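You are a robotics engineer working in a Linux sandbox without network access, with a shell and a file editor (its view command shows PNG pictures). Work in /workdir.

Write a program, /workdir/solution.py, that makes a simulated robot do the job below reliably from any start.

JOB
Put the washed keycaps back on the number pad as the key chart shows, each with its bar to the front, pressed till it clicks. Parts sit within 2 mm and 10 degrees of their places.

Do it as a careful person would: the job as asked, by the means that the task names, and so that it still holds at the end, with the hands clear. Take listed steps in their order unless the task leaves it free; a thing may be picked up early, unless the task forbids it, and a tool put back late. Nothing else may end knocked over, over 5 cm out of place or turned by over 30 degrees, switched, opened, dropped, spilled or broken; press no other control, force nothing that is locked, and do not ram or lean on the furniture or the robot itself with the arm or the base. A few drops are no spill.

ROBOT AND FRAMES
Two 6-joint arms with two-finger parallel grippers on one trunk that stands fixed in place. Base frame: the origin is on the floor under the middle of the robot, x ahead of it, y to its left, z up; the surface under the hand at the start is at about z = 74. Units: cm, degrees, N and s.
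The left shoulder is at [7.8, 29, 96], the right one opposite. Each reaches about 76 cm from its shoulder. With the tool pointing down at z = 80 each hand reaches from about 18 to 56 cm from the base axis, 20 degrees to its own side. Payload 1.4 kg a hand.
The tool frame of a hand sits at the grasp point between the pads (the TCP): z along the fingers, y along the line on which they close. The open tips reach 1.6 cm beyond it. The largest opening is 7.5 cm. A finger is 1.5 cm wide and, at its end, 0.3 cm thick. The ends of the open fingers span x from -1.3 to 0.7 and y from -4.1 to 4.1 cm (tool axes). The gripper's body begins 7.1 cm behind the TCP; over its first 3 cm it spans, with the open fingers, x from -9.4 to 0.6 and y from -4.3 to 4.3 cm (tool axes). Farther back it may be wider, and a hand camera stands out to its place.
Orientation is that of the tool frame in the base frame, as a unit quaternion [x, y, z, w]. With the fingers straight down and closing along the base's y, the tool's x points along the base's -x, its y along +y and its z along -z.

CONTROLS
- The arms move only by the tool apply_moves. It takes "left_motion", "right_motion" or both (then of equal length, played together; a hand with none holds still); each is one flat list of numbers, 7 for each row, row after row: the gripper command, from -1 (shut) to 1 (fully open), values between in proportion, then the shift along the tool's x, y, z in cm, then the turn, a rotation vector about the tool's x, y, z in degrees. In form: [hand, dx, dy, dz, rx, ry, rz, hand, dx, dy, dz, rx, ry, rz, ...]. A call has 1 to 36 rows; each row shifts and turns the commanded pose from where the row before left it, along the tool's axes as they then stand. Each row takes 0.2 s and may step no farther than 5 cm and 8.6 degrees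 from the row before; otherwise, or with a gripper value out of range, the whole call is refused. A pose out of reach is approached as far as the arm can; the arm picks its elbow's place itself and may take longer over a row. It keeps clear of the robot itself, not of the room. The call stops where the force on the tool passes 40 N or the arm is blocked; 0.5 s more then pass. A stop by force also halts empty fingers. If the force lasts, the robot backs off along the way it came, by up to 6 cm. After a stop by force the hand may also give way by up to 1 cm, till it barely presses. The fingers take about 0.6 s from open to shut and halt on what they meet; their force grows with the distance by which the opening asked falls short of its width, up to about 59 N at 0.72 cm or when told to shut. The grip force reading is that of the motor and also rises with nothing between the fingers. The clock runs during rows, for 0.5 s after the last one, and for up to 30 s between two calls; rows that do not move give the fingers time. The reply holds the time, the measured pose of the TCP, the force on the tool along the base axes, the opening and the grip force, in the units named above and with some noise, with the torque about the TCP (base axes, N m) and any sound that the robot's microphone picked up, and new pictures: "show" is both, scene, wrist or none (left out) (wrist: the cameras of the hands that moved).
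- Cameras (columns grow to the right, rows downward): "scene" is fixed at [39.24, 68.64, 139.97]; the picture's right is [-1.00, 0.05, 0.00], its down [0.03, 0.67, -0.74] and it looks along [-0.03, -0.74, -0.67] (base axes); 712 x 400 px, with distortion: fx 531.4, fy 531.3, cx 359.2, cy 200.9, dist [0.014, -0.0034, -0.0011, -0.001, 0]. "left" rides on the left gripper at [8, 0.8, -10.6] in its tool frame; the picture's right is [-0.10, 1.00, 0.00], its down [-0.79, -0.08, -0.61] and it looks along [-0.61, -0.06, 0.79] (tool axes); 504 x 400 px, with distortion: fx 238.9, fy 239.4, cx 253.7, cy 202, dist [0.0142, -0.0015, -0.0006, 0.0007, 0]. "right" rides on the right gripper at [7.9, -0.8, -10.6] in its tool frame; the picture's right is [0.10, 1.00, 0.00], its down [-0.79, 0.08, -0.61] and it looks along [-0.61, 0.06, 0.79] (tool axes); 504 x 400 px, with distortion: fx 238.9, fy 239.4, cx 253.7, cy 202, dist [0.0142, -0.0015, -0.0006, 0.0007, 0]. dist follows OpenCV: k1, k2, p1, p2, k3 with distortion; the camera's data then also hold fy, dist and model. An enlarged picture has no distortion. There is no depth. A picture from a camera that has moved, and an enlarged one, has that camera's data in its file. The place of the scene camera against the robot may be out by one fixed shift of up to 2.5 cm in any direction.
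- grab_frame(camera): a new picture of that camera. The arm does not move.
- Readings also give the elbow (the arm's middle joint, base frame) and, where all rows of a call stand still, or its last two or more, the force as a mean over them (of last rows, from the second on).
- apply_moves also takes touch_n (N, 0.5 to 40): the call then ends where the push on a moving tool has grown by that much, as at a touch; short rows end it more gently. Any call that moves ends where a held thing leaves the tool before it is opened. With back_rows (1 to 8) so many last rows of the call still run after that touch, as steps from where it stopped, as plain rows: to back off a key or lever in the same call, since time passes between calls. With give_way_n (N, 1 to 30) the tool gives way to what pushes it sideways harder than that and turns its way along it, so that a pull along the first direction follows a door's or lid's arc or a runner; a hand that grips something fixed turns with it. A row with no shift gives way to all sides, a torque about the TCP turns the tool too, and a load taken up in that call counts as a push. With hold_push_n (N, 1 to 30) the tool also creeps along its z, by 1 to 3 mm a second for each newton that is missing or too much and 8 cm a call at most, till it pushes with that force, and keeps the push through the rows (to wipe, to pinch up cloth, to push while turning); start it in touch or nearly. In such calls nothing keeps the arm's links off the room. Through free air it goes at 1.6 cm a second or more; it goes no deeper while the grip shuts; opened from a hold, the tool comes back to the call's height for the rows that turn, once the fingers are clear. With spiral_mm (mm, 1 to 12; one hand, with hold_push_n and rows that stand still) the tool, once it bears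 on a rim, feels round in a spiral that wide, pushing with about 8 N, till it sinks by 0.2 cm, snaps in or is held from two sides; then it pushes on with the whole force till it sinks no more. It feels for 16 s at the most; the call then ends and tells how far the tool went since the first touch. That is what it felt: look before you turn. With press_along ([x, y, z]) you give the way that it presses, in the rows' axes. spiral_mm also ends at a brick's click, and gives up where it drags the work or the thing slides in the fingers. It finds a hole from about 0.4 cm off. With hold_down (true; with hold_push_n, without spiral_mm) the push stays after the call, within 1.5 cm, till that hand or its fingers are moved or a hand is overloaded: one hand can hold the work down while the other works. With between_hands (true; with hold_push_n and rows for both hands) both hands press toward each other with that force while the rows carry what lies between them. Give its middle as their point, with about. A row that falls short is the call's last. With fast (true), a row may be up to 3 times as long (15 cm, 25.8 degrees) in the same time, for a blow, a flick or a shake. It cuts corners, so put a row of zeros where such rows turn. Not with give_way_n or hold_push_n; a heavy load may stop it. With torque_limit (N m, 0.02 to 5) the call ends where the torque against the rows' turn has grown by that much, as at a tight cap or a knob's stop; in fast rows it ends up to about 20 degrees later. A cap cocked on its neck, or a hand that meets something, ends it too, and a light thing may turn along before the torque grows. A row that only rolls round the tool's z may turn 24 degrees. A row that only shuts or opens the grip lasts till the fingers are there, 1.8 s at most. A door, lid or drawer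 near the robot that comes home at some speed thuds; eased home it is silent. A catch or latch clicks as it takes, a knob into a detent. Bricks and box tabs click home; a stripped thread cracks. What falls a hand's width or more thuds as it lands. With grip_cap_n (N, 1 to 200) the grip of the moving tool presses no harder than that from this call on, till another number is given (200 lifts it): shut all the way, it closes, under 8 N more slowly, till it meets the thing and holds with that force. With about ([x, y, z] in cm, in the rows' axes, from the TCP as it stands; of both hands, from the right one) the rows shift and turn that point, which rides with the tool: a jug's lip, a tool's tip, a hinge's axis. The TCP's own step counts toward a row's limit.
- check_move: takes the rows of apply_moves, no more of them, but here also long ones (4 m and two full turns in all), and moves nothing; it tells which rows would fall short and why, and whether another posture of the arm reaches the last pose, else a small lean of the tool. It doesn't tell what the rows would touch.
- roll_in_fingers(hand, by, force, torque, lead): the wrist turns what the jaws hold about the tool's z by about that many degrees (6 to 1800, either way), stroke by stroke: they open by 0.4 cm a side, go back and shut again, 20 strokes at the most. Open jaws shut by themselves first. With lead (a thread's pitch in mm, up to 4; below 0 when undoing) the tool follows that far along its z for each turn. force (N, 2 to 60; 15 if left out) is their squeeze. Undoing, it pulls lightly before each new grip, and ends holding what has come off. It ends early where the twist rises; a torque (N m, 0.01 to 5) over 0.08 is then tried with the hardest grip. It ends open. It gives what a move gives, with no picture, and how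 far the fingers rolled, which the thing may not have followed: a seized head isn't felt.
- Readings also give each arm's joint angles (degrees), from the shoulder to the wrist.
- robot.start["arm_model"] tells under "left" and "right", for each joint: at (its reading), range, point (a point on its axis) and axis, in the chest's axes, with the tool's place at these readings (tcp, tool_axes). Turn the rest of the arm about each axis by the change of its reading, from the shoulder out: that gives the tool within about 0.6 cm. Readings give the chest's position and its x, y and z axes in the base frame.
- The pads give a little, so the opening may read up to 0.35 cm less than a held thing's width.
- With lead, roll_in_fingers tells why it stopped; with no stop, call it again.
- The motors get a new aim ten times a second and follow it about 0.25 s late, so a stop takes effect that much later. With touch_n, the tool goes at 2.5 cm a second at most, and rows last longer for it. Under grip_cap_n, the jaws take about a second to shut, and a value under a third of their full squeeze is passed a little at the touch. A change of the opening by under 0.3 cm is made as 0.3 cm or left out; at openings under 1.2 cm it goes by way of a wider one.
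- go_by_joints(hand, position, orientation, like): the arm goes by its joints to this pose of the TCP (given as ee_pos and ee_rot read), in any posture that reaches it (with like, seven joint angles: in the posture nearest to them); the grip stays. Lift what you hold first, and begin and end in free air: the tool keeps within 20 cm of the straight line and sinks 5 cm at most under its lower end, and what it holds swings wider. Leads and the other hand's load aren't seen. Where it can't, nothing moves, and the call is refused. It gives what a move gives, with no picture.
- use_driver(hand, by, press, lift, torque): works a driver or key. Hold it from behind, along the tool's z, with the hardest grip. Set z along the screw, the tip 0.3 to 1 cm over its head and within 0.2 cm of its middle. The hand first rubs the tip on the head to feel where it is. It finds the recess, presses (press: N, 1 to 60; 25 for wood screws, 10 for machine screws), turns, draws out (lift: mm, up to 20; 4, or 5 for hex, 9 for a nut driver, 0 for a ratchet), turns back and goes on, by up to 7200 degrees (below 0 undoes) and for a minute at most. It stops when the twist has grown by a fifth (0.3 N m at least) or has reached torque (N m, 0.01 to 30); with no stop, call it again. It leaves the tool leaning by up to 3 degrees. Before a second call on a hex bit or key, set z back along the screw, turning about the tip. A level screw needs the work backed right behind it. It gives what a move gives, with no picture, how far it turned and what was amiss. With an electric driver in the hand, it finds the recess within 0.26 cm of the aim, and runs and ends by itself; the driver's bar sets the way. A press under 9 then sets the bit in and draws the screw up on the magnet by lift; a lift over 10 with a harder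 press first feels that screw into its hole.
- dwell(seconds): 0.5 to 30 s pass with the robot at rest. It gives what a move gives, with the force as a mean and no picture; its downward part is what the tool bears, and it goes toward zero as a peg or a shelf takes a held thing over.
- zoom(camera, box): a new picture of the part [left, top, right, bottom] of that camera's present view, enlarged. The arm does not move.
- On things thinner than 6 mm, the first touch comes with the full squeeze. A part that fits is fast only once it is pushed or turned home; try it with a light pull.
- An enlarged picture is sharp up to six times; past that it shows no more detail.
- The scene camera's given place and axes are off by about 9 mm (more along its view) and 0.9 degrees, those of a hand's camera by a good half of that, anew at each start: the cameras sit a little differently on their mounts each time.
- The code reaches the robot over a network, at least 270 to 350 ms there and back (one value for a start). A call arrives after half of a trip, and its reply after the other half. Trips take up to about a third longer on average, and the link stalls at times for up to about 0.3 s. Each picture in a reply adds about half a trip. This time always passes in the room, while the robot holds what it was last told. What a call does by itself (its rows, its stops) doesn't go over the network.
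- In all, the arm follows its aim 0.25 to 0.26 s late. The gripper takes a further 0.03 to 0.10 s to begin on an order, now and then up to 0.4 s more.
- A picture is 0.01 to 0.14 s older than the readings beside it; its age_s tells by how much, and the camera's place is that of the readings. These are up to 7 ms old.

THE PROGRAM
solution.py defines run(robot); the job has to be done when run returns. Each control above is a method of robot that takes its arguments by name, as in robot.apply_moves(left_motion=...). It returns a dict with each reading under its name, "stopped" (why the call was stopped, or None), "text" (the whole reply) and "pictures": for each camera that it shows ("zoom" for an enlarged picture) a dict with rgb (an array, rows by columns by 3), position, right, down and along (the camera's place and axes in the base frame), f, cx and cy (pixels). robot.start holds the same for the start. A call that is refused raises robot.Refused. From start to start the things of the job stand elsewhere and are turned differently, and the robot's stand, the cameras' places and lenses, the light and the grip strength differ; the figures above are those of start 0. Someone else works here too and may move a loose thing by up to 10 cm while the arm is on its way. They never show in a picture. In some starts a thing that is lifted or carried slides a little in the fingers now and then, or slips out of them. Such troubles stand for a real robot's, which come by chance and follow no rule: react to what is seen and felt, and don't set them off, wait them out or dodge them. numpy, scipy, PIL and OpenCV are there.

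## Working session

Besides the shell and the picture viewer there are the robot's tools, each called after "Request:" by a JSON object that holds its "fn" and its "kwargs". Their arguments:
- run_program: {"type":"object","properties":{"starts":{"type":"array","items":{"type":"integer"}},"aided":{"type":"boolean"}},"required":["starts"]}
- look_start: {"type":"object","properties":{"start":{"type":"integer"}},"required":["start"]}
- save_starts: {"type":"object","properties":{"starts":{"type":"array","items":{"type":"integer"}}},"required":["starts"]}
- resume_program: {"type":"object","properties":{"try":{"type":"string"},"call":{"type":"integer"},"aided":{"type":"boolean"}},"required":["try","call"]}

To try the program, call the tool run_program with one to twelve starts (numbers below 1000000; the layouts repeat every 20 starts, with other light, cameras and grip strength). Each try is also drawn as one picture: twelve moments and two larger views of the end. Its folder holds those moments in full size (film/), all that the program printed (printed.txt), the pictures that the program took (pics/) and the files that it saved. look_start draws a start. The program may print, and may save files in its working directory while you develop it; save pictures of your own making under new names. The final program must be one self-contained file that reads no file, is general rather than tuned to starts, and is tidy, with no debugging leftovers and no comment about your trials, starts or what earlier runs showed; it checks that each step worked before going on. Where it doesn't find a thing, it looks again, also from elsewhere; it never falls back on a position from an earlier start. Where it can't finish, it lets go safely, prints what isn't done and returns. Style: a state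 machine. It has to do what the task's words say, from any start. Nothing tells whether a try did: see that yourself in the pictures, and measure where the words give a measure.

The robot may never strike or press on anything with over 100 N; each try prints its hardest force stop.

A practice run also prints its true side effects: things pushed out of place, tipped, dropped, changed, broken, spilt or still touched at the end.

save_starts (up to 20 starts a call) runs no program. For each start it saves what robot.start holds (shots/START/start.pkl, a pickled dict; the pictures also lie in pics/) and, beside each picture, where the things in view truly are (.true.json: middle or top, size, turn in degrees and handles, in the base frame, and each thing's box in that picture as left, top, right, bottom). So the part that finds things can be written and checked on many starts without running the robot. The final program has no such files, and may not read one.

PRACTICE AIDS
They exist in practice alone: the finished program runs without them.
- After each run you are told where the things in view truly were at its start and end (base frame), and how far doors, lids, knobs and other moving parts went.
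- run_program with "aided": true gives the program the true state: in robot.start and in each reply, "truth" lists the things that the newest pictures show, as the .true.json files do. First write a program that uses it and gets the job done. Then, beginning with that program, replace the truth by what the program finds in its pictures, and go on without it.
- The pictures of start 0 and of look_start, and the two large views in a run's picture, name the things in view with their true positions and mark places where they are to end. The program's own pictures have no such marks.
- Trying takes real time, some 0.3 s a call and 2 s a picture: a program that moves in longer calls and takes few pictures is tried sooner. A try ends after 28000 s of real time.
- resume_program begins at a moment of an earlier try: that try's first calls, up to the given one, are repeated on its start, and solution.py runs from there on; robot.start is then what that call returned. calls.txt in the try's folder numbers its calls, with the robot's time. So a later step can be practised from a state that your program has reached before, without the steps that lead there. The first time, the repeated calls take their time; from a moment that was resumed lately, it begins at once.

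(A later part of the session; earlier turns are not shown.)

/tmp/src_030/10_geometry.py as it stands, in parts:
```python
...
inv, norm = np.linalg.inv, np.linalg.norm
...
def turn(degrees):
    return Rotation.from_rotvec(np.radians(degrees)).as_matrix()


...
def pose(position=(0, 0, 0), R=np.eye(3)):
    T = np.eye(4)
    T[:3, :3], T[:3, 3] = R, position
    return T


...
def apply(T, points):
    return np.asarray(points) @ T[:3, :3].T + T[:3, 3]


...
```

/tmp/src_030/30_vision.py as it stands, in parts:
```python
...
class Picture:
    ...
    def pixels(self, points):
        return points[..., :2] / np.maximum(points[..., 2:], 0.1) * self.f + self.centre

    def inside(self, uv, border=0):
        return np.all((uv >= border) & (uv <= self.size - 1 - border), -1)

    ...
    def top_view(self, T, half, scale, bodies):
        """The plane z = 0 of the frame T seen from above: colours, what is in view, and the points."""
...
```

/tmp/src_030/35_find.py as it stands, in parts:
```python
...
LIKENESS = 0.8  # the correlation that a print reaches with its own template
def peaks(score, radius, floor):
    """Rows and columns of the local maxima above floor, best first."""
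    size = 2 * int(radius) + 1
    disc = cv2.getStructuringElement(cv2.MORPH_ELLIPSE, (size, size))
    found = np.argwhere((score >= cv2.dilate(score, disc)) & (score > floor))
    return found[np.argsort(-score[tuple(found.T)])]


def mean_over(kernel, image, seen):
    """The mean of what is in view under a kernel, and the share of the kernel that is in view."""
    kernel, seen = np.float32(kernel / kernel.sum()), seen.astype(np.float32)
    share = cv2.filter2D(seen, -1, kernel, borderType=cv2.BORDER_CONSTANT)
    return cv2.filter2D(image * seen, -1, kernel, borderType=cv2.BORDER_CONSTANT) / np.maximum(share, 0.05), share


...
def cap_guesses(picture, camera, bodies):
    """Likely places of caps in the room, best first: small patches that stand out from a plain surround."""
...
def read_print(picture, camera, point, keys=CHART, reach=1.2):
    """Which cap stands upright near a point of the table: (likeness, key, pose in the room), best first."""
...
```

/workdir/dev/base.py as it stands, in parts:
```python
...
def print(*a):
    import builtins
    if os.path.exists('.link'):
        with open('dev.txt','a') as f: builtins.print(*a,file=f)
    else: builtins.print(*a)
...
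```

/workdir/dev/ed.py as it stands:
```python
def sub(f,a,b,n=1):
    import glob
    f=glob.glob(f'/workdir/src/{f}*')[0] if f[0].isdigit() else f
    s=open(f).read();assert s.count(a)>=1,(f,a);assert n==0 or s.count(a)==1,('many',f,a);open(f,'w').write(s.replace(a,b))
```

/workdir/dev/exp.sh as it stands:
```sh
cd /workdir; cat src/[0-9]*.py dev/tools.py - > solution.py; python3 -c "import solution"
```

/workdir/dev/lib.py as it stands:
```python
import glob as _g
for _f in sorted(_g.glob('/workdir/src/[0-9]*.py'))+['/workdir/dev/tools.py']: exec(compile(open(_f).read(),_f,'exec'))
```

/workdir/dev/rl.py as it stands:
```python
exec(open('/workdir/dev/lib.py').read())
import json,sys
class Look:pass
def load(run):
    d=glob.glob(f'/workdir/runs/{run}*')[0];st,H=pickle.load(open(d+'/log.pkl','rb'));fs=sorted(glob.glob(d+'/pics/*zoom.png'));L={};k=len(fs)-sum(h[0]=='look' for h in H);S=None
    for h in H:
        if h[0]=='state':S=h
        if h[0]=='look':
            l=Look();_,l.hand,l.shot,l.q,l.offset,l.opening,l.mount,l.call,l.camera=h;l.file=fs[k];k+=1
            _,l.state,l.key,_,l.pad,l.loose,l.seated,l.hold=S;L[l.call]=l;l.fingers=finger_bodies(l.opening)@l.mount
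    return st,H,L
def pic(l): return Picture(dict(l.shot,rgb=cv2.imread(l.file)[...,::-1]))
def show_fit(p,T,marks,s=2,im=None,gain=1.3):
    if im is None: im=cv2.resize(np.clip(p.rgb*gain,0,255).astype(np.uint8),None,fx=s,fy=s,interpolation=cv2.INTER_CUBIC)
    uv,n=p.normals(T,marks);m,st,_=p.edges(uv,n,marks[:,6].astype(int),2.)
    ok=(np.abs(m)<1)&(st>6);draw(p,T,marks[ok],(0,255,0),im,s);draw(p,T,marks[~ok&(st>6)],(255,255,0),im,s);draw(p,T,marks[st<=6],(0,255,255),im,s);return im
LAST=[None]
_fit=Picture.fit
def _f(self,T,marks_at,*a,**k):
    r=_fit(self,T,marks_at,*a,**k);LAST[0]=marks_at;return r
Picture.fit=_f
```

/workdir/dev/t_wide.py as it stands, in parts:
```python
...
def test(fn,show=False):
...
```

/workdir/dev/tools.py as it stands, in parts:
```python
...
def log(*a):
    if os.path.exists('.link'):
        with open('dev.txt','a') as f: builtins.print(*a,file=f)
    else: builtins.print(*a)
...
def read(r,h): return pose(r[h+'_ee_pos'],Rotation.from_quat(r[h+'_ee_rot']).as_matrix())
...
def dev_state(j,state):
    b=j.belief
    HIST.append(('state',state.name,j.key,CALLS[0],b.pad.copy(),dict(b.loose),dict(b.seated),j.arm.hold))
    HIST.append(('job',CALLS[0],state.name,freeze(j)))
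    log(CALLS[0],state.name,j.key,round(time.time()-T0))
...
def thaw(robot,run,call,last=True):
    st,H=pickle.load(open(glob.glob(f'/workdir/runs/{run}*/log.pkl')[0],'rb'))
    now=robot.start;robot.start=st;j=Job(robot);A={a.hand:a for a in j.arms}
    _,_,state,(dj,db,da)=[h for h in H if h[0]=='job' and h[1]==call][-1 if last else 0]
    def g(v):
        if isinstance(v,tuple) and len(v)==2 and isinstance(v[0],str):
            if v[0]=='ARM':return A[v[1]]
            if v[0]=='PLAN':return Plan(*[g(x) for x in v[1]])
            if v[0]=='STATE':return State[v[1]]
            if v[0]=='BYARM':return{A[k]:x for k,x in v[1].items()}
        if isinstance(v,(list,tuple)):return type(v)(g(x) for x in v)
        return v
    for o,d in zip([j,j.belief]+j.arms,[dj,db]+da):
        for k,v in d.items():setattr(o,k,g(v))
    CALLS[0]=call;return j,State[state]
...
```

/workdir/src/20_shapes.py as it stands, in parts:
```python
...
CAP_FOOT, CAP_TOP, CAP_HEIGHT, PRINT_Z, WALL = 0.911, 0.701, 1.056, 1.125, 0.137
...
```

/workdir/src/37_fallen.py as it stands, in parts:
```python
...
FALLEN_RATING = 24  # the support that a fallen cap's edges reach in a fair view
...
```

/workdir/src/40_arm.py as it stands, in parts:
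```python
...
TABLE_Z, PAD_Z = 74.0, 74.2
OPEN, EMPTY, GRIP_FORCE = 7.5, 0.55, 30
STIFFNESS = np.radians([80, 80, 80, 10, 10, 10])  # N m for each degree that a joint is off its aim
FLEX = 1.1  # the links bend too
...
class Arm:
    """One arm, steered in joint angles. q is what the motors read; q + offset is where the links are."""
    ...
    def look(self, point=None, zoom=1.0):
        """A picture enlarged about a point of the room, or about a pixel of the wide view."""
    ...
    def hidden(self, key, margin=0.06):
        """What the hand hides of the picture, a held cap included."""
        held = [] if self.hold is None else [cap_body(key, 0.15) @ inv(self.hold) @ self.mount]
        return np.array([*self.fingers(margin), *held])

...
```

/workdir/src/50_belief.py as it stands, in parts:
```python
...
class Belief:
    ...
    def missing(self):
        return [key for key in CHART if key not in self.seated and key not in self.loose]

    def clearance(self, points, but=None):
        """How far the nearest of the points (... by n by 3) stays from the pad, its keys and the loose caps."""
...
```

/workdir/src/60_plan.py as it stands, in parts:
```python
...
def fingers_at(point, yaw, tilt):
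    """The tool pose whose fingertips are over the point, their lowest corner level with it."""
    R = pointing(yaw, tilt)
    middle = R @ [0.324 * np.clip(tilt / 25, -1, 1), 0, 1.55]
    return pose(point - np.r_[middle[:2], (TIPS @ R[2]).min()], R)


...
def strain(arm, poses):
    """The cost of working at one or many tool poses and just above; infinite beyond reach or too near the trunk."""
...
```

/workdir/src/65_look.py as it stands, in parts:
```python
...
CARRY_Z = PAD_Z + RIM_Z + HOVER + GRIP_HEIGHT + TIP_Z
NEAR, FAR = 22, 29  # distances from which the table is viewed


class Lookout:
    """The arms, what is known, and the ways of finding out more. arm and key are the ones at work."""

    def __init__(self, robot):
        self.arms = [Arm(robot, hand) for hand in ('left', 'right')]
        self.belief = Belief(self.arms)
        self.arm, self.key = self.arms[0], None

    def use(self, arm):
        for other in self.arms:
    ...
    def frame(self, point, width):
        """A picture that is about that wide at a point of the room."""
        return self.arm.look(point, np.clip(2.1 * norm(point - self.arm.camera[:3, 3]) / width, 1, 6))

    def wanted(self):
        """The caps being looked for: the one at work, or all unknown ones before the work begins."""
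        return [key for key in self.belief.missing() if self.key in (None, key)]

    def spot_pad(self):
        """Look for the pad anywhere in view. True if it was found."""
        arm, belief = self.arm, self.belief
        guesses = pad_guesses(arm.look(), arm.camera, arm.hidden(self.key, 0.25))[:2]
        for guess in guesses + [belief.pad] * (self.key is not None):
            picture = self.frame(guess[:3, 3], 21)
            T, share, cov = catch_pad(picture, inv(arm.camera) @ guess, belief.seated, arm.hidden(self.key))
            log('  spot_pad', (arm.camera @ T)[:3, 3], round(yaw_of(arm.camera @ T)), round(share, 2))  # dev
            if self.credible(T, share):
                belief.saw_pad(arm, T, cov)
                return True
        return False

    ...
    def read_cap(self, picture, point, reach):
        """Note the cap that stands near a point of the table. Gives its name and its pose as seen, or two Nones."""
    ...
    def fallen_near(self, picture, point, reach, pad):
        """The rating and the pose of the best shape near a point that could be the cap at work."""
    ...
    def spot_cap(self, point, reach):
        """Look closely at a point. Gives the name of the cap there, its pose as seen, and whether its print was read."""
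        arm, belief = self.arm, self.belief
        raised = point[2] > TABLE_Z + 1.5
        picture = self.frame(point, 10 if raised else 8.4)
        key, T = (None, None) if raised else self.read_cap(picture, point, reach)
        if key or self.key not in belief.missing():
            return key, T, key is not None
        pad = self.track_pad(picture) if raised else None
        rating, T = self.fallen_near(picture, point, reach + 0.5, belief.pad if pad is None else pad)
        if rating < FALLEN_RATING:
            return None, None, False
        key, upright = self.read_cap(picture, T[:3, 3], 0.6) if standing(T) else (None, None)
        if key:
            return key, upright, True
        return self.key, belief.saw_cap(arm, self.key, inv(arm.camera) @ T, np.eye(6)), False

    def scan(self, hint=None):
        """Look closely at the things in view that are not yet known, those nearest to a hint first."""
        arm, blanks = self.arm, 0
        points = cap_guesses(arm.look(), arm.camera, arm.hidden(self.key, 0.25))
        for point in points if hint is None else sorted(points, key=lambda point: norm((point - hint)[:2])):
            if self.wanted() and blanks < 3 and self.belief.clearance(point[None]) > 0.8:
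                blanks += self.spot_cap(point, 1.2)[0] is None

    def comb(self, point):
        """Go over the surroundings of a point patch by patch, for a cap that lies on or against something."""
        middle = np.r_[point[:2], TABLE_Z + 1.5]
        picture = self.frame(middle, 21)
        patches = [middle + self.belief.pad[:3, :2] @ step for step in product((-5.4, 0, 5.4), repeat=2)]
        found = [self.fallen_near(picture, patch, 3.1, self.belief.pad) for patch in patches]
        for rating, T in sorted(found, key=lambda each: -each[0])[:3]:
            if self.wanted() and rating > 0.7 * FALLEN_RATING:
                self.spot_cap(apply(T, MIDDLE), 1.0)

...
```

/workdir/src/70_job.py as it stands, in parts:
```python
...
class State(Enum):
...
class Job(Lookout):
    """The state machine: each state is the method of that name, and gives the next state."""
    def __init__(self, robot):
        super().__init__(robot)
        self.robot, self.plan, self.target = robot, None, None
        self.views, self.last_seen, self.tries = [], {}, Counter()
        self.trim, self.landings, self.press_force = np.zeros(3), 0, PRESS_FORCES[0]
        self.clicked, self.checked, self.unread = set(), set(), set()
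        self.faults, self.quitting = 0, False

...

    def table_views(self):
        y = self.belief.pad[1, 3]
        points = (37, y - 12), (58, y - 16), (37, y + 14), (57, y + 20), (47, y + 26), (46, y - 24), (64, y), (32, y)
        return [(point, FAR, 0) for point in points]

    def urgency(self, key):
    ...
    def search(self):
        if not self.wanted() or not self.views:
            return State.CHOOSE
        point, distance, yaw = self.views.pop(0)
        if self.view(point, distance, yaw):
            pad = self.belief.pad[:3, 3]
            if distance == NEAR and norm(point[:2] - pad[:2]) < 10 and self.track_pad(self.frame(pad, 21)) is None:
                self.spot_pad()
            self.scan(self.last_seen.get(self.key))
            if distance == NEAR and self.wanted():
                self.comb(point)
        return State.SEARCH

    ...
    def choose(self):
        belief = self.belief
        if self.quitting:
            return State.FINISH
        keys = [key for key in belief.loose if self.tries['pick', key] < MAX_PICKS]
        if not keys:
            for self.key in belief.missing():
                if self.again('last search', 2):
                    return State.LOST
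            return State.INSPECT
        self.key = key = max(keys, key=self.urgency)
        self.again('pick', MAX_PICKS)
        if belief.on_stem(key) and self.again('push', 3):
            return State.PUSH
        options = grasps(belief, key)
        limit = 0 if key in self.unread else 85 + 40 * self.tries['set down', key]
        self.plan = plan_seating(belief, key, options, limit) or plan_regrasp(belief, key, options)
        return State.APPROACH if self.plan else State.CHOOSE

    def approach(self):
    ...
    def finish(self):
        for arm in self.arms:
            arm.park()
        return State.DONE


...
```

View /workdir/v/m.png

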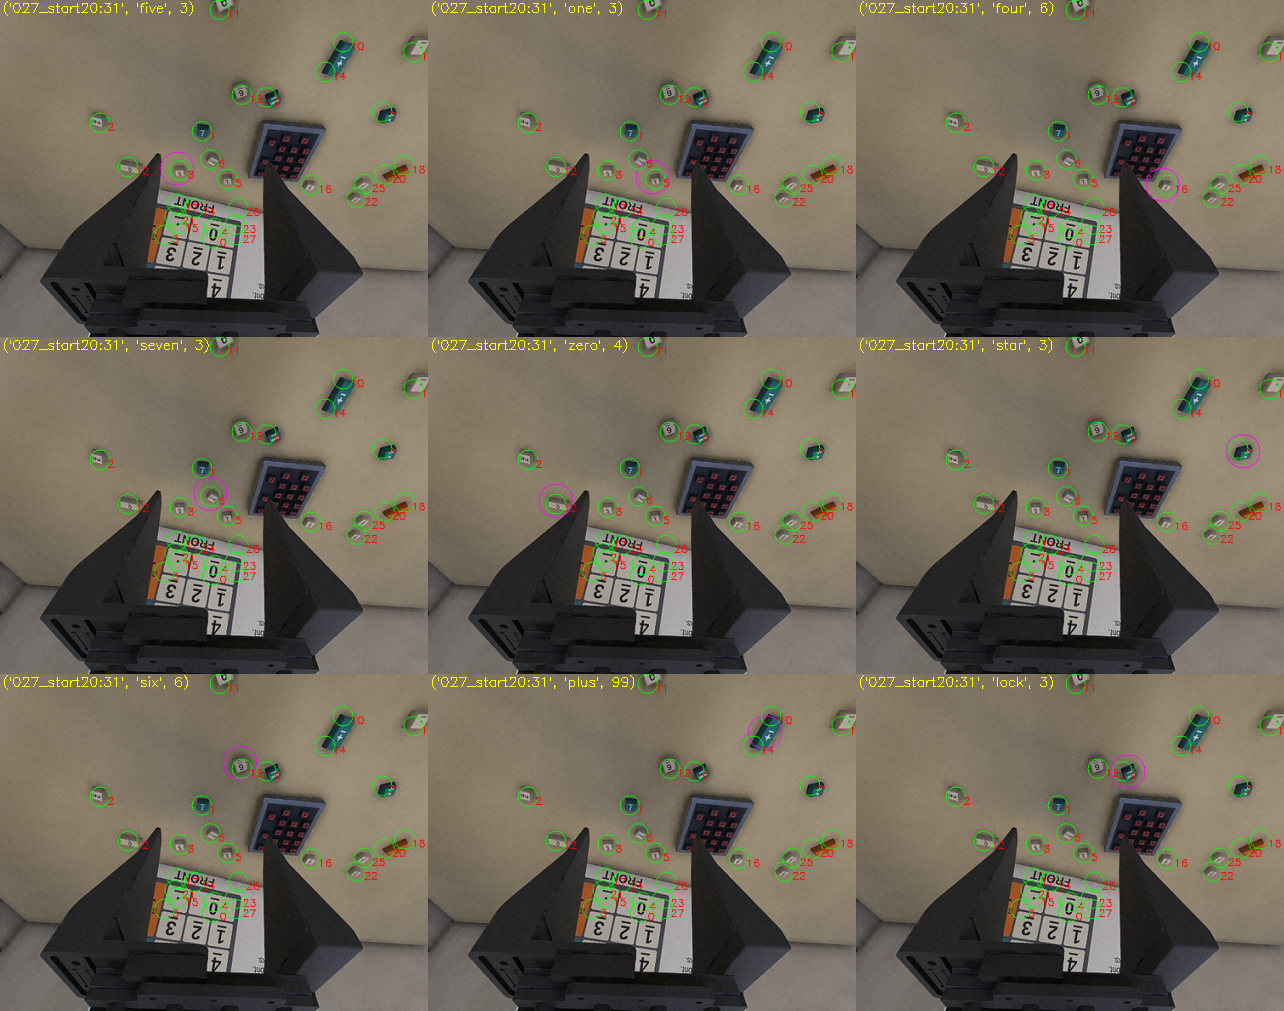

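```bash
cd /workdir; cat src/20_shapes.py; head -c 1500 src/25_legends.py; tail -25 src/25_legends.py; cat dev/ed.py
```

```text
# ---------------------------------------------------------------- what the things look like

# The key chart: column and row (from the back) of each cap's middle.
CHART = {'lock': (0, 0), 'slash': (1, 0), 'star': (2, 0), 'minus': (3, 0),
         'seven': (0, 1), 'eight': (1, 1), 'nine': (2, 1), 'plus': (3, 1.5),
         'four': (0, 2), 'five': (1, 2), 'six': (2, 2),
         'one': (0, 3), 'two': (1, 3), 'three': (2, 3), 'enter': (3, 3.5),
         'zero': (0.5, 4), 'dot': (2, 4)}
TEAL = ('lock', 'slash', 'star', 'minus', 'plus')
PITCH = 1.905
SPOT = {key: np.array([(c - 1.5) * PITCH, (2 - r) * PITCH, 0]) for key, (c, r) in CHART.items()}
EXTRA = {key: np.array([c % 1, r % 1]) * PITCH for key, (c, r) in CHART.items()}
CAP_FOOT, CAP_TOP, CAP_HEIGHT, PRINT_Z, WALL = 0.911, 0.701, 1.056, 1.125, 0.137
MIDDLE = UP * CAP_HEIGHT / 2
CAP_SIDES = np.array([[0, 1, 0.21], [-1, 0, 0.21], [0, -1, 0.21], [1, 0, 0.21]])
PAD_HALF, PLATE_HALF = np.array([4.673, 5.625]), np.array([3.903, 4.854])
PLATE_Z, SLIDER_Z, STEM_Z = 1.255, 1.85, 2.21
RIM_Z, REST_Z, SEAT_Z = 1.85, 1.616, 1.5  # a cap's foot: on top of its stem, slipped over it, pressed home
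TIP_Z = 1.6
NOTHING = np.zeros((0, 6, 4))

ANY, BRIGHT, DARK, RED, BLUE = range(5)
CHANNEL = np.array([[0, 0, 0], [0.5, 0.3, 0.2], [-0.5, -0.3, -0.2], [1, 0, 0], [-1, 0, 0.9]])


def rectangle(half, z):
    return np.c_[np.array([[1, 1], [-1, 1], [-1, -1], [1, -1]]) * half, np.full(4, z)]


def rounded(half, radius, z):
    arc = np.radians(np.arange(4)[:, None] * 90 + np.arange(4) * 30).ravel()
    return np.repeat(rectangle(np.subtract(half, radius), z), 4, 0) + radius * np.c_[np.cos(arc), np.sin(arc), 0 * arc]


def edge_marks(line, kind, step, closed=True):
    """Marks along an outline that has its inside on the left: rows of point, direction and kind."""
    line = np.vstack([line, line[:1]]) if closed else np.asarray(line)
    sides = np.diff(line, axis=0)
    ends = np.r_[0, np.cumsum(norm(sides, axis=1))]
    count = max(2, int(ends[-1] / step))
    at = (np.arange(count) + 0.5) * ends[-1] / count
    i = np.searchsorted(ends, at) - 1
    along = sides[i] / norm(sides[i], axis=1)[:, None]
    return np.c_[line[i] + along * (at - ends[i])[:, None], along, np.full(count, kind)]


def moved_marks(T, marks):
    return np.c_[apply(T, marks[:, :3]), marks[:, 3:6] @ T[:3, :3].T, marks[:, 6]]


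def frustum(half0, z0, half1, z1):
    """A tapered box as six bounding planes."""
    half0, half1 = np.broadcast_to(half0, 2), np.broadcast_to(half1, 2)
    sx, sy = (half0 - half1) / (z1 - z0)
    return np.array([[1, 0, sx, -half0[0] - sx * z0], [-1, 0, sx, -half0[0] - sx * z0],
                     [0, 1, sy, -half0[1] - sy * z0], [0, -1, sy, -half0[1] - sy * z0],
                     [0, 0, 1, -z1], [0, 0, -1, z0]])


def finger_bodies(opening, margin=0.06):
    """The gripper's body and its fingers in the tool frame, as sets of bounding planes."""
    bodies = [frustum([6, 9], -12, [6, 9], -6.2) @ pose([5.2, 0, 0])]
    for side in (1, -1):
        for thick, flare in ((0.31, 0.2), (-0.3, 0.44)):
            bodies.append([[0, -side, 0, opening / 2 - margin],
                           [0, side, flare, -opening / 2 - thick - flare * TIP_Z - margin],
                           [1, 0, 0, -0.6 - margin], [-1, 0, 0.9, -0.54 - 0.9 * TIP_Z - margin],
                           [0, 0, 1, -TIP_Z - margin], [0, 0, -1, -9]])
    return np.array(bodies)


def finger_marks(opening):
    """The outlines of both fingertips as the hand's camera sees them, in the tool frame."""
    parts = [[(-0.4, 0, 1.55), (0.45, 0, 1.55)], [(0.53, 0.04, 1.55), (0.53, 0.08, 1.55)],
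             [(0.56, 0.15, 1.59), (0.56, 0.24, 1.59)], [(0.54, 0.33, 1.45), (0.54, 0.72, -0.6)]]
    marks = []
    for side in (1, -1):
        for part in parts:
            line = (np.array(part) + [0, opening / 2, 0]) * [1, side, 1]
            marks.append(edge_marks(line[::-side], DARK, 0.03 if abs(part[0][1] - 0.1) < 0.08 else 0.1, False))
    return np.vstack(marks)


def legend(key):
    """The outlines of a cap's print, bar included, in cm from the middle of its top."""
    outlines = [np.array(part.split(), float).reshape(-1, 2) / 250 for part in LEGENDS[key].split('|')]
    return outlines + [rectangle([0.3, 0.05], 0)[:, :2] - [0, 0.463]]


@lru_cache(None)
def legend_marks(key):
    kind = BRIGHT if key in TEAL else DARK
    return np.vstack([edge_marks(np.c_[line, np.full(len(line), PRINT_Z)], kind, 0.05) for line in legend(key)])


@lru_cache(None)
def cap_corners(key):
    foot, top = CAP_FOOT + EXTRA[key], CAP_TOP + EXTRA[key]
    return np.vstack([rounded(foot, 0.112, 0), rounded(top + 0.049, 0.156, 0.903), rounded(top, 0.107, CAP_HEIGHT)])


@lru_cache(None)
def wire_frame(key):
    """Marks on all edges of a cap, each followed by the normals of the two faces that meet there."""
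    foot, top = rectangle(CAP_FOOT + EXTRA[key] - 0.01, 0), rectangle(CAP_TOP + EXTRA[key] + 0.01, CAP_HEIGHT - 0.02)
    parts = []
    for k, side in enumerate(CAP_SIDES):
        for line, face in (([foot[k], foot[k - 3]], -UP), ([top[k], top[k - 3]], UP), ([foot[k], top[k]], CAP_SIDES[k - 1])):
            marks = edge_marks(line, ANY, 0.16, False)
            parts.append(np.c_[marks, np.tile(np.r_[side, face], (len(marks), 1))])
    return np.vstack(parts)


@lru_cache(None)
def hollow_marks(key):
    """What shows from below: the inner edge of the rim, and the socket."""
    squares = ((CAP_FOOT - WALL + EXTRA[key], 0, DARK), ([0.39, 0.39], 0.37, BRIGHT), ([0.21, 0.21], 0.37, DARK))
    return np.vstack([edge_marks(rectangle(half, z)[::-1], kind, 0.06) for half, z, kind in squares])


def hollow_in_view(key, marks, eye):
    """Which of the marks inside a cap show through its open foot to an eye (... by 3, in the cap's frame)."""
    eye = eye[..., None, :]
    at = marks[:, :2] + (eye[..., :2] - marks[:, :2]) * marks[:, 2:3] / np.maximum(marks[:, 2:3] - eye[..., 2:], 0.1)
    return np.all(np.abs(at) < CAP_FOOT - WALL + EXTRA[key] + 0.01, -1) & (eye[..., 2] < -0.2 * norm(eye, axis=-1))


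def cap_body(key, margin=0.06):
    return frustum(CAP_FOOT + EXTRA[key] + margin, -margin, CAP_TOP + EXTRA[key] + margin, CAP_HEIGHT + margin)


PAD_CORNERS = np.vstack([rounded(PAD_HALF, 0.19, 0), rounded(PAD_HALF, 0.19, 1.09), rounded(PAD_HALF - 0.136, 0.05, 1.226)])
PAD_MARKS = np.vstack([edge_marks(line, ANY, 0.15) for line in (*np.split(PAD_CORNERS, 3), *np.stack(np.split(PAD_CORNERS, 3), 1)[1::4])])
PLATE_MARKS = edge_marks(rectangle(PLATE_HALF, PLATE_Z), DARK, 0.15)
CROSS = np.vstack([np.array([[0.206, 0.071, STEM_Z], [0.071, 0.071, STEM_Z], [0.071, 0.206, STEM_Z]])
                   @ turn([0, 0, -90 * k]) for k in range(4)])
SWITCH_MARKS = np.vstack([edge_marks(rectangle([0.349, 0.269], SLIDER_Z), RED, 0.1), edge_marks(CROSS, RED, 0.137),
                          edge_marks(rectangle(0.522, SLIDER_Z - 0.01), BRIGHT, 0.26)])
SWITCH_BODIES = np.array([frustum(0.76, PLATE_Z - 0.1, 0.58, SLIDER_Z - 0.03), frustum(0.25, SLIDER_Z - 0.1, 0.25, STEM_Z - 0.01)])


# Outlines of the printed symbols (ink on the left), as x y pairs in steps of 0.04 mm.
LEGENDS = {
    'lock': '-40 57 -42 54 -42 16 -41 7 -37 -2 -31 -6 -22 -9 -12 -8 -2 0 4 -8 16 -7 18 -4 17 57 4 58 1 56 -1 14 '
            '-6 7 -14 4 -22 8 -24 16 -25 55 -29 58 | 125 51 120 57 110 59 99 57 90 49 82 56 75 59 64 58 54 51 52 '
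            '52 49 58 37 58 35 54 36 -6 49 -8 52 -4 53 33 56 42 62 46 69 44 73 38 74 -4 76 -7 87 -8 90 -6 92 37 '
            '95 42 101 46 108 44 111 38 113 -6 116 -8 128 -6 129 -4 128 42 | -130 76 -130 -6 -128 -8 -119 -8 -114 '
            '-5 -114 47 -112 48 -108 44 -79 -7 -75 -8 -59 -7 -58 -4 -58 76 -61 78 -69 78 -74 74 -74 22 -75 20 -80 '
            '26 -109 76 -120 78',
    'slash': '30 134 5 134 2 130 -35 -63 -33 -66 -8 -66 -4 -62 32 132',
    'star': '6 108 -7 108 -11 106 -11 87 -13 83 -17 82 -30 88 -34 88 -40 76 -40 72 -39 69 -22 65 -20 62 -21 58 '
            '-32 46 -34 42 -30 38 -20 31 -17 31 -14 33 -6 47 -2 50 3 48 14 31 19 32 30 41 30 45 18 58 17 62 20 65 '
            '37 70 38 75 32 88 29 88 15 82 11 83 9 86 10 103',
    'minus': '-122 58 -122 14 -118 9 118 10 121 14 121 57 117 62 -116 62 -120 61',
    'seven': '62 133 -65 133 -69 131 -70 106 -67 102 23 102 27 99 -7 45 -28 3 -35 -21 -39 -42 -41 -60 -38 -64 -5 '
             '-65 0 -62 4 -26 16 13 30 43 65 101 66 129',
    'eight': '-12 26 3 26 12 24 22 17 25 11 28 1 27 -17 22 -28 13 -35 0 -38 -16 -35 -25 -28 -29 -21 -31 -2 -28 10 '
             '-23 19 | -22 133 -39 128 -51 120 -60 109           '92 59 98 53 110 40 125 20 134',
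    'one': '22 132 8 133 -14 132 -58 104 -62 98 -62 78 -59 74 -52 76 -19 97 -16 96 -14 93 -15 -33 -18 -36 -61 '
           '-36 -64 -41 -64 -59 -60 -64 54 -65 62 -66 68 -64 71 -61 72 -43 69 -37 65 -36 28 -36 26 -32 25 129',
    'two': '-40 126 -49 120 -60 107 -68 86 -67 79 -32 77 -29 80 -26 91 -20 98 -9 103 4 103 13 100 20 93 23 85 23 '
           '72 19 61 9 48 -34 11 -60 -19 -71 -39 -70 -62 -67 -64 64 -64 66 -61 66 -37 64 -33 -20 -33 -23 -31 -16 '
           '-19 -6 -9 42 32 57 52 62 67 63 85 61 96 56 108 41 123 32 127 17 132 3 134 -17 133',
    'three': '-12 135 -32 130 -51 119 -62 106 -68 93 -68 86 -67 83 -62 81 -34 80 -31 82 -28 91 -22 98 -15 103 -8 '
             '104 7 103 18 96 21 89 22 73 18 64 12 58 4 55 -20 52 -24 46 -24 28 -22 24 -19 22 4 20 20 13 24 7 27 '
             '-1 25 -18 22 -24 14 -31 3 -33 -7 -33 -15 -32 -23 -27 -30 -19 -34 -9 -36 -7 -68 -9 -71 -11 -72 -16 '
             '-68 -29 -61 -41 -46 -55 -36 -59 -21 -63 -4 -65 14 -64 32 -59 46 -52 56 -44 64 -27 66 -17 66 0 62 14 '
             '49 28 27 38 44 47 55 58 61 72 62 92 58 104 54 113 38 126 29 130 15 134',
    'enter': '62 55 51 52 42 43 39 35 39 21 41 11 48 2 60 -2 69 -3 81 2 85 6 86 10 79 12 69 7 63 7 56 14 56 21 60 '
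             '23 87 24 89 26 90 32 87 42 80 50 72 54 | -14 52 -20 55 -27 55 -33 54 -41 49 -50 54 -55 54 -58 51 -58 '
             '6 -58 2 -55 0 -48 -1 -44 2 -43 32 -39 41 -34 44 -28 42 -23 36 -21 1 -18 -1 -13 -2 -8 2 -7 35 -9 45 | '
             '130 54 125 54 117 49 108 54 103 52 101 50 101 6 101 2 104 -1 111 -2 115 1 117 34 122 41 129 43 132 '
             '45 133 50 | 17 67 12 64 9 57 2 52 2 47 7 40 9 6 15 -2 25 -3 31 0 33 4 25 10 23 14 23 40 25 43 32 47 '
             '32 50 24 56 21 65 | -128 71 -130 67 -130 6 -129 2 -123 -1 -79 -2 -73 0 -71 6 -76 10 -111 11 -114 14 '
             '-115 21 -114 27 -111 29 -83 30 -79 31 -76 34 -77 38 -81 41 -112 42 -115 48 -113 59 -109 61 -77 61 '
             '-73 65 -74 70 -81 72 -122 72 | 56 39 61 44 67 45 72 42 75 36 72 32 60 32 56 34',
    'zero': '-4 113 11 110 20 101 25 84 27 47 27 11 22 -12 18 -21 12 -28 8 -31 -1 -32 -9 -32 -16 -28 -24 -18 -29 '
            '0 -32 33 -30 74 -26 96 -18 108 | 0 144 -14 143 -35 136 -48 126 -57 114 -64 95 -69 68 -70 31 -68 3 '
            '-64 -12 -57 -29 -50 -41 -40 -51 -29 -57 -14 -62 5 -63 20 -59 34 -52 46 -41 52 -33 58 -21 63 -1 66 32 '
            '65 70 62 88 55 109 49 119 40 130 30 137 17 142',
    'dot': '-18 7 -20 3 -19 -27 -14 -30 13 -29 16 -23 15 5 10 8',
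}
def sub(f,a,b,n=1):
    import glob
    f=glob.glob(f'/workdir/src/{f}*')[0] if f[0].isdigit() else f
    s=open(f).read();assert s.count(a)>=1,(f,a);assert n==0 or s.count(a)==1,('many',f,a);open(f,'w').write(s.replace(a,b))
```

```bash
cd /workdir; cat > /tmp/b.py <<'E'
__name__='x'
exec(open('/workdir/dev/t_wide.py').read())
def v2(picture, camera, bodies, pr=2.2, clip=.9, med=6, top=.15, rid=1.3, morph=0, far=0,cap=0):
    area, scale = pose([48, 5, TABLE_Z + 0.6]), 5
    colours, seen, points = picture.top_view(inv(camera) @ area, [30, 50], scale, bodies)
    level = np.log(colours + 15)
    rounded_level = np.uint8(np.clip((level - 2.7) * 85, 0, 255))
    rounded_level[~seen] = np.median(rounded_level[seen], 0) if seen.any() else 0
    change = level - (cv2.medianBlur(rounded_level, int(med * scale) | 1) / 85 + 2.7)
    grey = change.mean(2, keepdims=True)
    odd = np.float32(np.sqrt(grey[..., 0] ** 2 + 6 * np.square(change - grey).mean(2)))
    radius = np.hypot(*np.meshgrid(*[np.arange(-4 * scale, 4 * scale + 1) / scale] * 2))
    middle, in_view = mean_over(np.exp(-0.5 * (radius / 0.7) ** 2), np.minimum(odd, clip), seen)
    busy, _ = mean_over((radius > 2.2) & (radius < 3.2), np.float32(odd > 0.12), seen)
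    steps = np.round([turn([0, 0, yaw])[:2, 0] * 2.8 * scale for yaw in range(0, 180, 15)]).astype(int)
    ridge = np.max([np.minimum(np.roll(middle, step, (0, 1)), np.roll(middle, -step, (0, 1))) for step in steps], 0)
    rating = np.minimum(middle - rid * ridge, top) * (1 - busy) * (in_view > 0.8)
    found = [tuple(at) for at in peaks(middle * (in_view > 0.3), pr * scale, 0.06) if rating[tuple(at)] > 0.03]
    out=[]
    for at in sorted(found, key=lambda at: -middle[at]):
        if all(norm(points[at]-points[o])>2.4 for o in out):out.append(at)
    return [apply(area, points[at]) for at in sorted(out, key=lambda at: -rating[at])]
for kw in(dict(),dict(pr=1.2),dict(pr=.8),dict(pr=1.2,med=5),dict(pr=1.2,med=4.2),dict(pr=1.2,rid=1),dict(pr=1.2,clip=.5)):print(kw);test(partial(v2,**kw))
test(partial(v2,pr=1.2),True)
E
python3 /tmp/b.py
```

```text
{}
[(0, 422), (1, 61), (2, 8), (3, 8), (4, 1), (5, 1), (99, 11)] false 204 views 92 7.9 [('027_start20:31', 'zero', 99), ('027_start20:40', 'four', 99), ('031_start0:42', 'four', 99), ('031_start0:53', 'enter', 99), ('032_start46:49', 'one', 99), ('036_start1:35', 'plus', 3), ('036_start1:72', 'zero', 99), ('036_start1:72', 'two', 99), ('036_start1:75', 'plus', 3), ('036_start16:35', 'plus', 3), ('036_start16:72', 'zero', 99), ('036_start16:72', 'two', 99), ('036_start16:75', 'plus', 3), ('s1left', 'eight', 3)]
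{'pr': 1.2}
[(0, 422), (1, 62), (2, 10), (3, 5), (4, 4), (5, 2), (99, 7)] false 242 views 92 7.7 [('027_start20:31', 'zero', 99), ('027_start20:40', 'four', 99), ('031_start0:42', 'four', 99), ('031_start0:53', 'enter', 99), ('036_start1:35', 'plus', 4), ('036_start1:72', 'two', 99), ('036_start1:75', 'plus', 3), ('036_start16:35', 'plus', 4), ('036_start16:72', 'two', 99), ('036_start16:75', 'plus', 3), ('s1left', 'eight', 3), ('s1left', 'one', 99), ('s9left', 'enter', 4), ('s14right', 'five', 4)]
{'pr': 0.8}
[(0, 422), (1, 62), (2, 10), (3, 5), (4, 4), (5, 2), (99, 7)] false 253 views 92 7.5 [('027_start20:31', 'zero', 99), ('027_start20:40', 'four', 99), ('031_start0:42', 'four', 99), ('031_start0:53', 'enter', 99), ('036_start1:35', 'plus', 4), ('036_start1:72', 'two', 99), ('036_start1:75', 'plus', 3), ('036_start16:35', 'plus', 4), ('036_start16:72', 'two', 99), ('036_start16:75', 'plus', 3), ('s1left', 'eight', 3), ('s1left', 'one', 99), ('s9left', 'enter', 4), ('s14right', 'five', 4)]
{'pr': 1.2, 'med': 5}
[(0, 414), (1, 67), (2, 9), (3, 6), (4, 5), (5, 2), (99, 9)] false 280 views 92 7.6 [('027_start20:31', 'zero', 99), ('027_start20:40', 'four', 99), ('031_start0:42', 'four', 99), ('031_start0:53', 'enter', 99), ('036_start1:35', 'plus', 4), ('036_start1:72', 'four', 3), ('036_start1:72', 'zero', 99), ('036_start1:72', 'two', 99), ('036_start1:75', 'plus', 3), ('036_start16:35', 'plus', 4), ('036_start16:72', 'four', 3), ('036_start16:72', 'zero', 99), ('036_start16:72', 'two', 99), ('036_start16:75', 'plus', 3)]
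{'pr': 1.2, 'med': 4.2}
[(0, 407), (1, 69), (2, 9), (3, 13), (4, 2), (5, 1), (6, 1), (99, 10)] false 273 views 92 7.8 [('027_start20:31', 'zero', 99), ('027_start20:40', 'four', 99), ('031_start0:42', 'four', 99), ('031_start0:53', 'enter', 99), ('031_start24:42', 'zero', 3), ('032_start46:35', 'enter', 99), ('036_start1:35', 'plus', 4), ('036_start1:72', 'four', 3), ('036_start1:72', 'enter', 3), ('036_start1:72', 'zero', 99), ('036_start1:72', 'two', 99), ('036_start1:75', 'enter', 3), ('036_start1:75', 'plus', 3), ('036_start16:35', 'plus', 4)]
{'pr': 1.2, 'rid': 1}
[(0, 424), (1, 61), (2, 10), (3, 5), (4, 1), (5, 4), (99, 7)] false 342 views 92 7.5 [('027_start20:31', 'zero', 99), ('027_start20:40', 'four', 99), ('031_start0:42', 'four', 99), ('031_start0:53', 'enter', 99), ('036_start1:35', 'plus', 5), ('036_start1:72', 'two', 99), ('036_start1:75', 'plus', 3), ('036_start16:35', 'plus', 5), ('036_start16:72', 'two', 99), ('036_start16:75', 'plus', 3), ('s1left', 'eight', 3), ('s1left', 'one', 99), ('s9left', 'enter', 4), ('s14right', 'five', 3)]
{'pr': 1.2, 'clip': 0.5}
[(0, 423), (1, 68), (2, 5), (3, 5), (4, 2), (5, 1), (99, 8)] false 195 views 92 9.0 [('027_start20:31', 'zero', 99), ('027_start20:40', 'four', 99), ('031_start0:42', 'four', 99), ('031_start0:53', 'enter', 99), ('032_start46:35', 'slash', 99), ('036_start1:35', 'plus', 3), ('036_start1:72', 'two', 99), ('036_start1:75', 'plus', 3), ('036_start16:35', 'plus', 3), ('036_start16:72', 'two', 99), ('036_start16:75', 'plus', 3), ('s1left', 'one', 99), ('s9left', 'enter', 4), ('s14right', 'five', 3)]
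[(0, 422), (1, 62), (2, 10), (3, 5), (4, 4), (5, 2), (99, 7)] false 242 views 92 9.3 [('027_start20:31', 'zero', 99), ('027_start20:40', 'four', 99), ('031_start0:42', 'four', 99), ('031_start0:53', 'enter', 99), ('036_start1:35', 'plus', 4), ('036_start1:72', 'two', 99), ('036_start1:75', 'plus', 3), ('036_start16:35', 'plus', 4), ('036_start16:72', 'two', 99), ('036_start16:75', 'plus', 3), ('s1left', 'eight', 3), ('s1left', 'one', 99), ('s9left', 'enter', 4), ('s14right', 'five', 4)]
```

```bash
cd /workdir; sed -i "s|d=glob.glob(f'/workdir/runs/{run}\*')\[0\]|d=sorted(glob.glob(f'/workdir/runs/{run}*'))[0]|" dev/rl.py; sed -i "s|glob.glob(f'/workdir/runs/{run}\*/log.pkl')\[0\]|sorted(glob.glob(f'/workdir/runs/{run}*'))[0]+'/log.pkl'|g" dev/tools.py; grep -n "sorted(glob" dev/rl.py dev/tools.py | cut -c1-140; cat > /tmp/c.py <<'E'
exec(open('/workdir/dev/rl.py').read())
st,H,L=load('036_start16')
class R:start=st
a=Arm(R,'left');print(a.chain.base)
for tilt in (0,15,30,45):
    print(tilt,max(r for r in np.arange(30,90,.5) if np.isfinite(strain(a,fingers_at(np.array([6+r,30,74.7]),0,tilt)))))
far=[]
for s in range(20):
    for f in glob.glob(f'/workdir/shots/{s}/pics/*.true.json'):
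        for t in json.load(open(f))['things']:
            c=t['centre'];far.append((round(np.hypot(c[0]-6,abs(c[1])-30),1),s,t['name'],c))
print(sorted(far)[-6:]);P=np.array([f[3] for f in far]);print(P.min(0),P.max(0))
E
python3 /tmp/c.py; grep -h "  fallen" runs/032*/dev.txt | awk '$2>15' | cut -c1-80 | sort -k2 -n | head -70
```

```text
dev/rl.py:5:    d=sorted(glob.glob(f'/workdir/runs/{run}*'))[0];st,H=pickle.load(open(d+'/log.pkl','rb'));fs=sorted(glob.glob(d+'/pics/*zoom
dev/tools.py:64:    st,H=pickle.load(open(sorted(glob.glob(f'/workdir/runs/{run}*'))[0]+'/log.pkl','rb'))
dev/tools.py:79:    st,H=pickle.load(open(sorted(glob.glob(f'/workdir/runs/{run}*'))[0]+'/log.pkl','rb'));robot.start=st;a=Arm(robot,hand)
[ 6.01 30.  ]
0 48.5
15 55.0
30 61.5
45 68.0
[(np.float64(65.2), 17, 'five keycap', [67.0, 7.0, 74.5]), (np.float64(65.2), 17, 'five keycap', [67.0, 7.0, 74.5]), (np.float64(65.2), 17, 'five keycap', [67.0, 7.0, 74.5]), (np.float64(66.8), 9, 'lock keycap', [66.8, -2.3, 74.5]), (np.float64(66.8), 9, 'lock keycap', [66.8, -2.3, 74.5]), (np.float64(66.8), 9, 'lock keycap', [66.8, -2.3, 74.5])]
[ 29.9 -32.   74.5] [70.3 43.8 74.7]
    log('  fallen', round(rating), '' if T is None else (apply(T, MIDDLE), round
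  fallen 16 (array([ 44.94, -12.99,  75.44]), 179)
  fallen 16 (array([ 48.13, -13.64,  74.77]), 36)
  fallen 16 (array([49.83, -6.64, 75.53]), 69)
  fallen 16 (array([71.64, 28.42, 74.35]), 162)
  fallen 17 (array([ 47.55, -10.92,  74.34]), 102)
  fallen 17 (array([50.48, -4.85, 74.84]), 125)
  fallen 17 (array([57.2 ,  3.4 , 74.44]), 179)
  fallen 18 (array([41.31, -5.57, 74.17]), 0)
  fallen 18 (array([52.52, -3.95, 74.16]), 180)
  fallen 18 (array([70.48, 35.94, 75.02]), 1)
  fallen 19 (array([ 46.41, -12.33,  74.15]), 179)
  fallen 19 (array([ 67.87, -11.93,  74.36]), 156)
  fallen 19 (array([43.48, -0.89, 75.1 ]), 102)
  fallen 19 (array([52.51, -3.88, 74.66]), 0)
  fallen 19 (array([54.27, 17.31, 74.94]), 86)
  fallen 19 (array([70.76, 22.14, 75.38]), 49)
  fallen 20 (array([ 43.67, -10.21,  74.87]), 102)
  fallen 20 (array([ 71.47, -11.36,  75.05]), 31)
  fallen 20 (array([46.8 , -7.9 , 76.02]), 2)
  fallen 20 (array([62.08,  8.48, 75.2 ]), 11)
  fallen 20 (array([69.03, -9.78, 74.75]), 35)
  fallen 20 (array([71.95, 27.96, 75.12]), 41)
  fallen 21 (array([ 48.41, -12.  ,  75.43]), 83)
  fallen 21 (array([ 69.46, -11.33,  74.82]), 48)
  fallen 21 (array([42.59, -3.23, 75.  ]), 101)
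  fallen 21 (array([51.52, -3.98, 75.  ]), 102)
  fallen 21 (array([68.79, -8.96, 74.38]), 159)
  fallen 21 (array([69.31, 27.19, 74.34]), 168)
  fallen 22 (array([51.34, -5.23, 74.83]), 147)
  fallen 22 (array([51.95, -4.1 , 74.87]), 179)
  fallen 22 (array([66.81, 21.47, 74.86]), 53)
  fallen 22 (array([71.03, 29.04, 75.18]), 41)
  fallen 23 (array([48.55, -8.9 , 75.4 ]), 126)
  fallen 23 (array([72.63, 28.58, 74.68]), 41)
  fallen 24 (array([52.22, -3.85, 74.37]), 102)
  fallen 24 (array([69.91, 28.59, 74.41]), 157)
  fallen 24 (array([69.95, 36.35, 75.16]), 1)
  fallen 25 (array([70.46, 36.2 , 74.93]), 1)
  fallen 27 (array([50.2 , -7.56, 75.06]), 172)
  fallen 27 (array([51.16, -5.21, 74.91]), 160)
  fallen 28 (array([50.52, -7.54, 74.59]), 180)
  fallen 28 (array([70.25, 35.82, 75.31]), 1)
  fallen 29 (array([ 44.6 , -13.35,  74.13]), 179)
  fallen 29 (array([48.79, -8.94, 75.8 ]), 6)
  fallen 29 (array([49.7 , -7.13, 76.18]), 1)
  fallen 29 (array([70.28, 35.86, 75.3 ]), 2)
  fallen 30 (array([57.61,  3.27, 74.38]), 1)
  fallen 30 (array([70.25, 35.82, 75.32]), 1)
  fallen 31 (array([51.28,  8.73, 76.36]), 5)
  fallen 31 (array([51.33, -7.64, 74.19]), 167)
  fallen 31 (array([72.44, 28.79, 74.75]), 180)
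  fallen 33 (array([50.83, -8.38, 74.69]), 101)
  fallen 34 (array([64.22, 26.6 , 74.55]), 1)
  fallen 35 (array([49.9 , -5.85, 74.86]), 156)
  fallen 36 (array([45.11,  1.34, 74.68]), 0)
  fallen 37 (array([50.97, -6.97, 74.65]), 122)
  fallen 40 (array([38.71, 14.58, 74.88]), 102)
  fallen 40 (array([51.34, -7.71, 74.14]), 179)
  fallen 40 (array([53.32, 17.71, 74.33]), 180)
  fallen 42 (array([50.73,  1.67, 74.65]), 103)
  fallen 43 (array([50.3 , -6.04, 74.14]), 180)
  fallen 45 (array([51.68,  6.5 , 76.2 ]), 103)
  fallen 47 (array([48.41, -7.4 , 74.97]), 102)
  fallen 47 (array([48.6 , -7.47, 74.79]), 101)
  fallen 48 (array([51.69,  6.5 , 76.2 ]), 103)
  fallen 48 (array([62.73, 16.55, 75.  ]), 102)
  fallen 49 (array([48.34, -7.4 , 75.08]), 102)
  fallen 49 (array([51.29, -7.76, 74.17]), 179)
  fallen 50 (array([32.15, 15.65, 74.86]), 100)
```

```bash
cd /workdir; python3 - <<'E'
exec(open('dev/ed.py').read())
sub('40',"OPEN, EMPTY, GRIP_FORCE = 7.5, 0.55, 30\n","OPEN, EMPTY, GRIP_FORCE, REACH = 7.5, 0.55, 30, 70\n")
sub('65',"""NEAR, FAR = 22, 29  # distances from which the table is viewed
""","""NEAR, FAR = 22, 29  # distances from which the table is viewed


def patches(middle, step, R=np.eye(3)):
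    \"\"\"The middles of three by three squares about a point.\"\"\"
    return [middle + R[:3, :2] @ each for each in product((0, -step, step), repeat=2)]
""")
sub('65',"""        self.arm, self.key = self.arms[0], None

""","""        self.arm, self.key, self.last_seen = self.arms[0], None, {}

""")
sub('65',"""    def spot_pad(self):""","""    def expected(self):
        \"\"\"Where the cap at work is looked for first.\"\"\"
        return self.last_seen.get(self.key, self.belief.pad[:3, 3])

    def unexplored(self, point):
        \"\"\"Whether a point lies within reach and beside all that is known.\"\"\"
        in_reach = any(norm(point[:2] - arm.chain.base) < REACH for arm in self.arms)
        return in_reach and self.belief.clearance(point[None]) > 0.8

    def spot_pad(self):""")
sub('65',"""        if rating < FALLEN_RATING:
            return None, None, False
""","""        if rating < FALLEN_RATING + max(0, norm((point - self.expected())[:2]) - 10) / 2:
            return None, None, False
""")
sub('65',"""    def scan(self, hint=None):
        \"\"\"Look closely at the things in view that are not yet known, those nearest to a hint first.\"\"\"
        arm, blanks = self.arm, 0
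        points = cap_guesses(arm.look(), arm.camera, arm.hidden(self.key, 0.25))
        for point in points if hint is None else sorted(points, key=lambda point: norm((point - hint)[:2])):
            if self.wanted() and blanks < 3 and self.belief.clearance(point[None]) > 0.8:
                blanks += self.spot_cap(point, 1.2)[0] is None
""","""    def scan(self, blanks=4):
        \"\"\"Look closely at the things in view that are not yet known, till so many have turned out to be no caps.\"\"\"
        points = cap_guesses(self.arm.look(), self.arm.camera, self.arm.hidden(self.key, 0.25))
        if self.key in self.last_seen:
            points.sort(key=lambda point: norm((point - self.expected())[:2]))
        for point in points:
            if self.wanted() and blanks and self.unexplored(point):
                blanks -= self.spot_cap(point, 1.2)[0] is None

    def sweep(self, point):
        \"\"\"Go over the table about a point tile by tile, for the print of a cap that does not stand out.\"\"\"
        arm = self.arm
        for tile in patches(np.r_[point[:2], TABLE_Z + CAP_HEIGHT], 12):
            if self.wanted() and arm.wide.inside(arm.wide.pixels(apply(inv(arm.camera), tile))):
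                picture = self.frame(tile, 20)
                found = [read_print(picture, arm.camera, patch, [self.key], 2.1)[0] for patch in patches(tile, 4)]
                found = [(likeness, T[:3, 3]) for likeness, _, T in found if self.unexplored(T[:3, 3])]
                likeness, place = max(found, key=lambda each: each[0], default=(0, None))
                log('  sweep', tile, round(float(likeness), 2), place)  # dev
                if likeness > 0.9 * LIKENESS:
                    self.read_cap(self.frame(place, 8.4), place, 1.2)
""")
sub('65',"""        patches = [middle + self.belief.pad[:3, :2] @ step for step in product((-5.4, 0, 5.4), repeat=2)]
        found = [self.fallen_near(picture, patch, 3.1, self.belief.pad) for patch in patches]
""","""        pad = self.belief.pad
        found = [self.fallen_near(picture, patch, 3.1, pad) for patch in patches(middle, 5.4, pad)]
""")
sub('70',"self.views, self.last_seen, self.tries = [], {}, Counter()","self.views, self.tries = [], Counter()")
sub('70',"""    def table_views(self):
        y = self.belief.pad[1, 3]
        points = (37, y - 12), (58, y - 16), (37, y + 14), (57, y + 20), (47, y + 26), (46, y - 24), (64, y), (32, y)
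        return [(point, FAR, 0) for point in points]
""","""    def table_views(self, yaw=0):
        y = self.belief.pad[1, 3]
        points = (37, y - 12), (58, y - 16), (37, y + 14), (57, y + 20), (47, y + 26), (46, y - 24), (64, y), (32, y)
        return [(point, FAR, yaw) for point in points]
""")
sub('70',"""            self.scan(self.last_seen.get(self.key))
            if distance == NEAR and self.wanted():
                self.comb(point)
""","""            self.scan(4 + self.tries['search', self.key])
            if self.key is not None and self.wanted():
                (self.comb if distance == NEAR else self.sweep)(point)
""")
sub('70',"""        pad = self.belief.pad[:3, 3]
        point = self.last_seen.get(self.key, pad)
        places = [point] if norm((point - pad)[:2]) < 3 else [point, pad]
        near = [(place, NEAR, yaw) for yaw in (0, 50, -50) for place in places]
        self.views = near[:len(places)] + [(point, FAR, 0)] + near[len(places):] + self.table_views()
""","""        point, pad = self.expected(), self.belief.pad[:3, 3]
        places = [point] if norm((point - pad)[:2]) < 3 else [point, pad]
        near = [(place, NEAR, yaw) for yaw in (0, 50, -50) for place in places]
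        far = self.table_views((0, 35, -35)[self.tries['search', self.key] % 3])
        if self.key in self.last_seen:
            self.views = near[:len(places)] + [(point, FAR, 0)] + near[len(places):] + far
        else:
            self.views = far + near
""")
sub('70',"""        return State.APPROACH if self.plan else State.CHOOSE
""","""        if self.plan is None:
            del belief.loose[key]
            return State.LOST
        return State.APPROACH
""")
E
bash dev/exp.sh <<'E'
def experiment(robot):
    j=Job(robot);state=State.CALIBRATE
    while state is not State.CHOOSE:
        dev_state(j,state);state=getattr(j,state.name.lower())()
    log('MISSING',j.belief.missing())
    scan=Lookout.scan
    for n,key in enumerate(j.belief.missing()+['dot','minus','enter','nine','zero','lock']):
        was=j.belief.loose.pop(key,None);j.key=key;state=State.LOST
        Lookout.scan=scan if was is None else lambda *a:None
        while state is not State.CHOOSE:
            dev_state(j,state);state=getattr(j,state.name.lower())()
        log('RESULT',key,None if was is None else was[:3,3],j.belief.loose.get(key,np.eye(4))[:3,3])
    j.finish()
E
```

```text
(no output)
```

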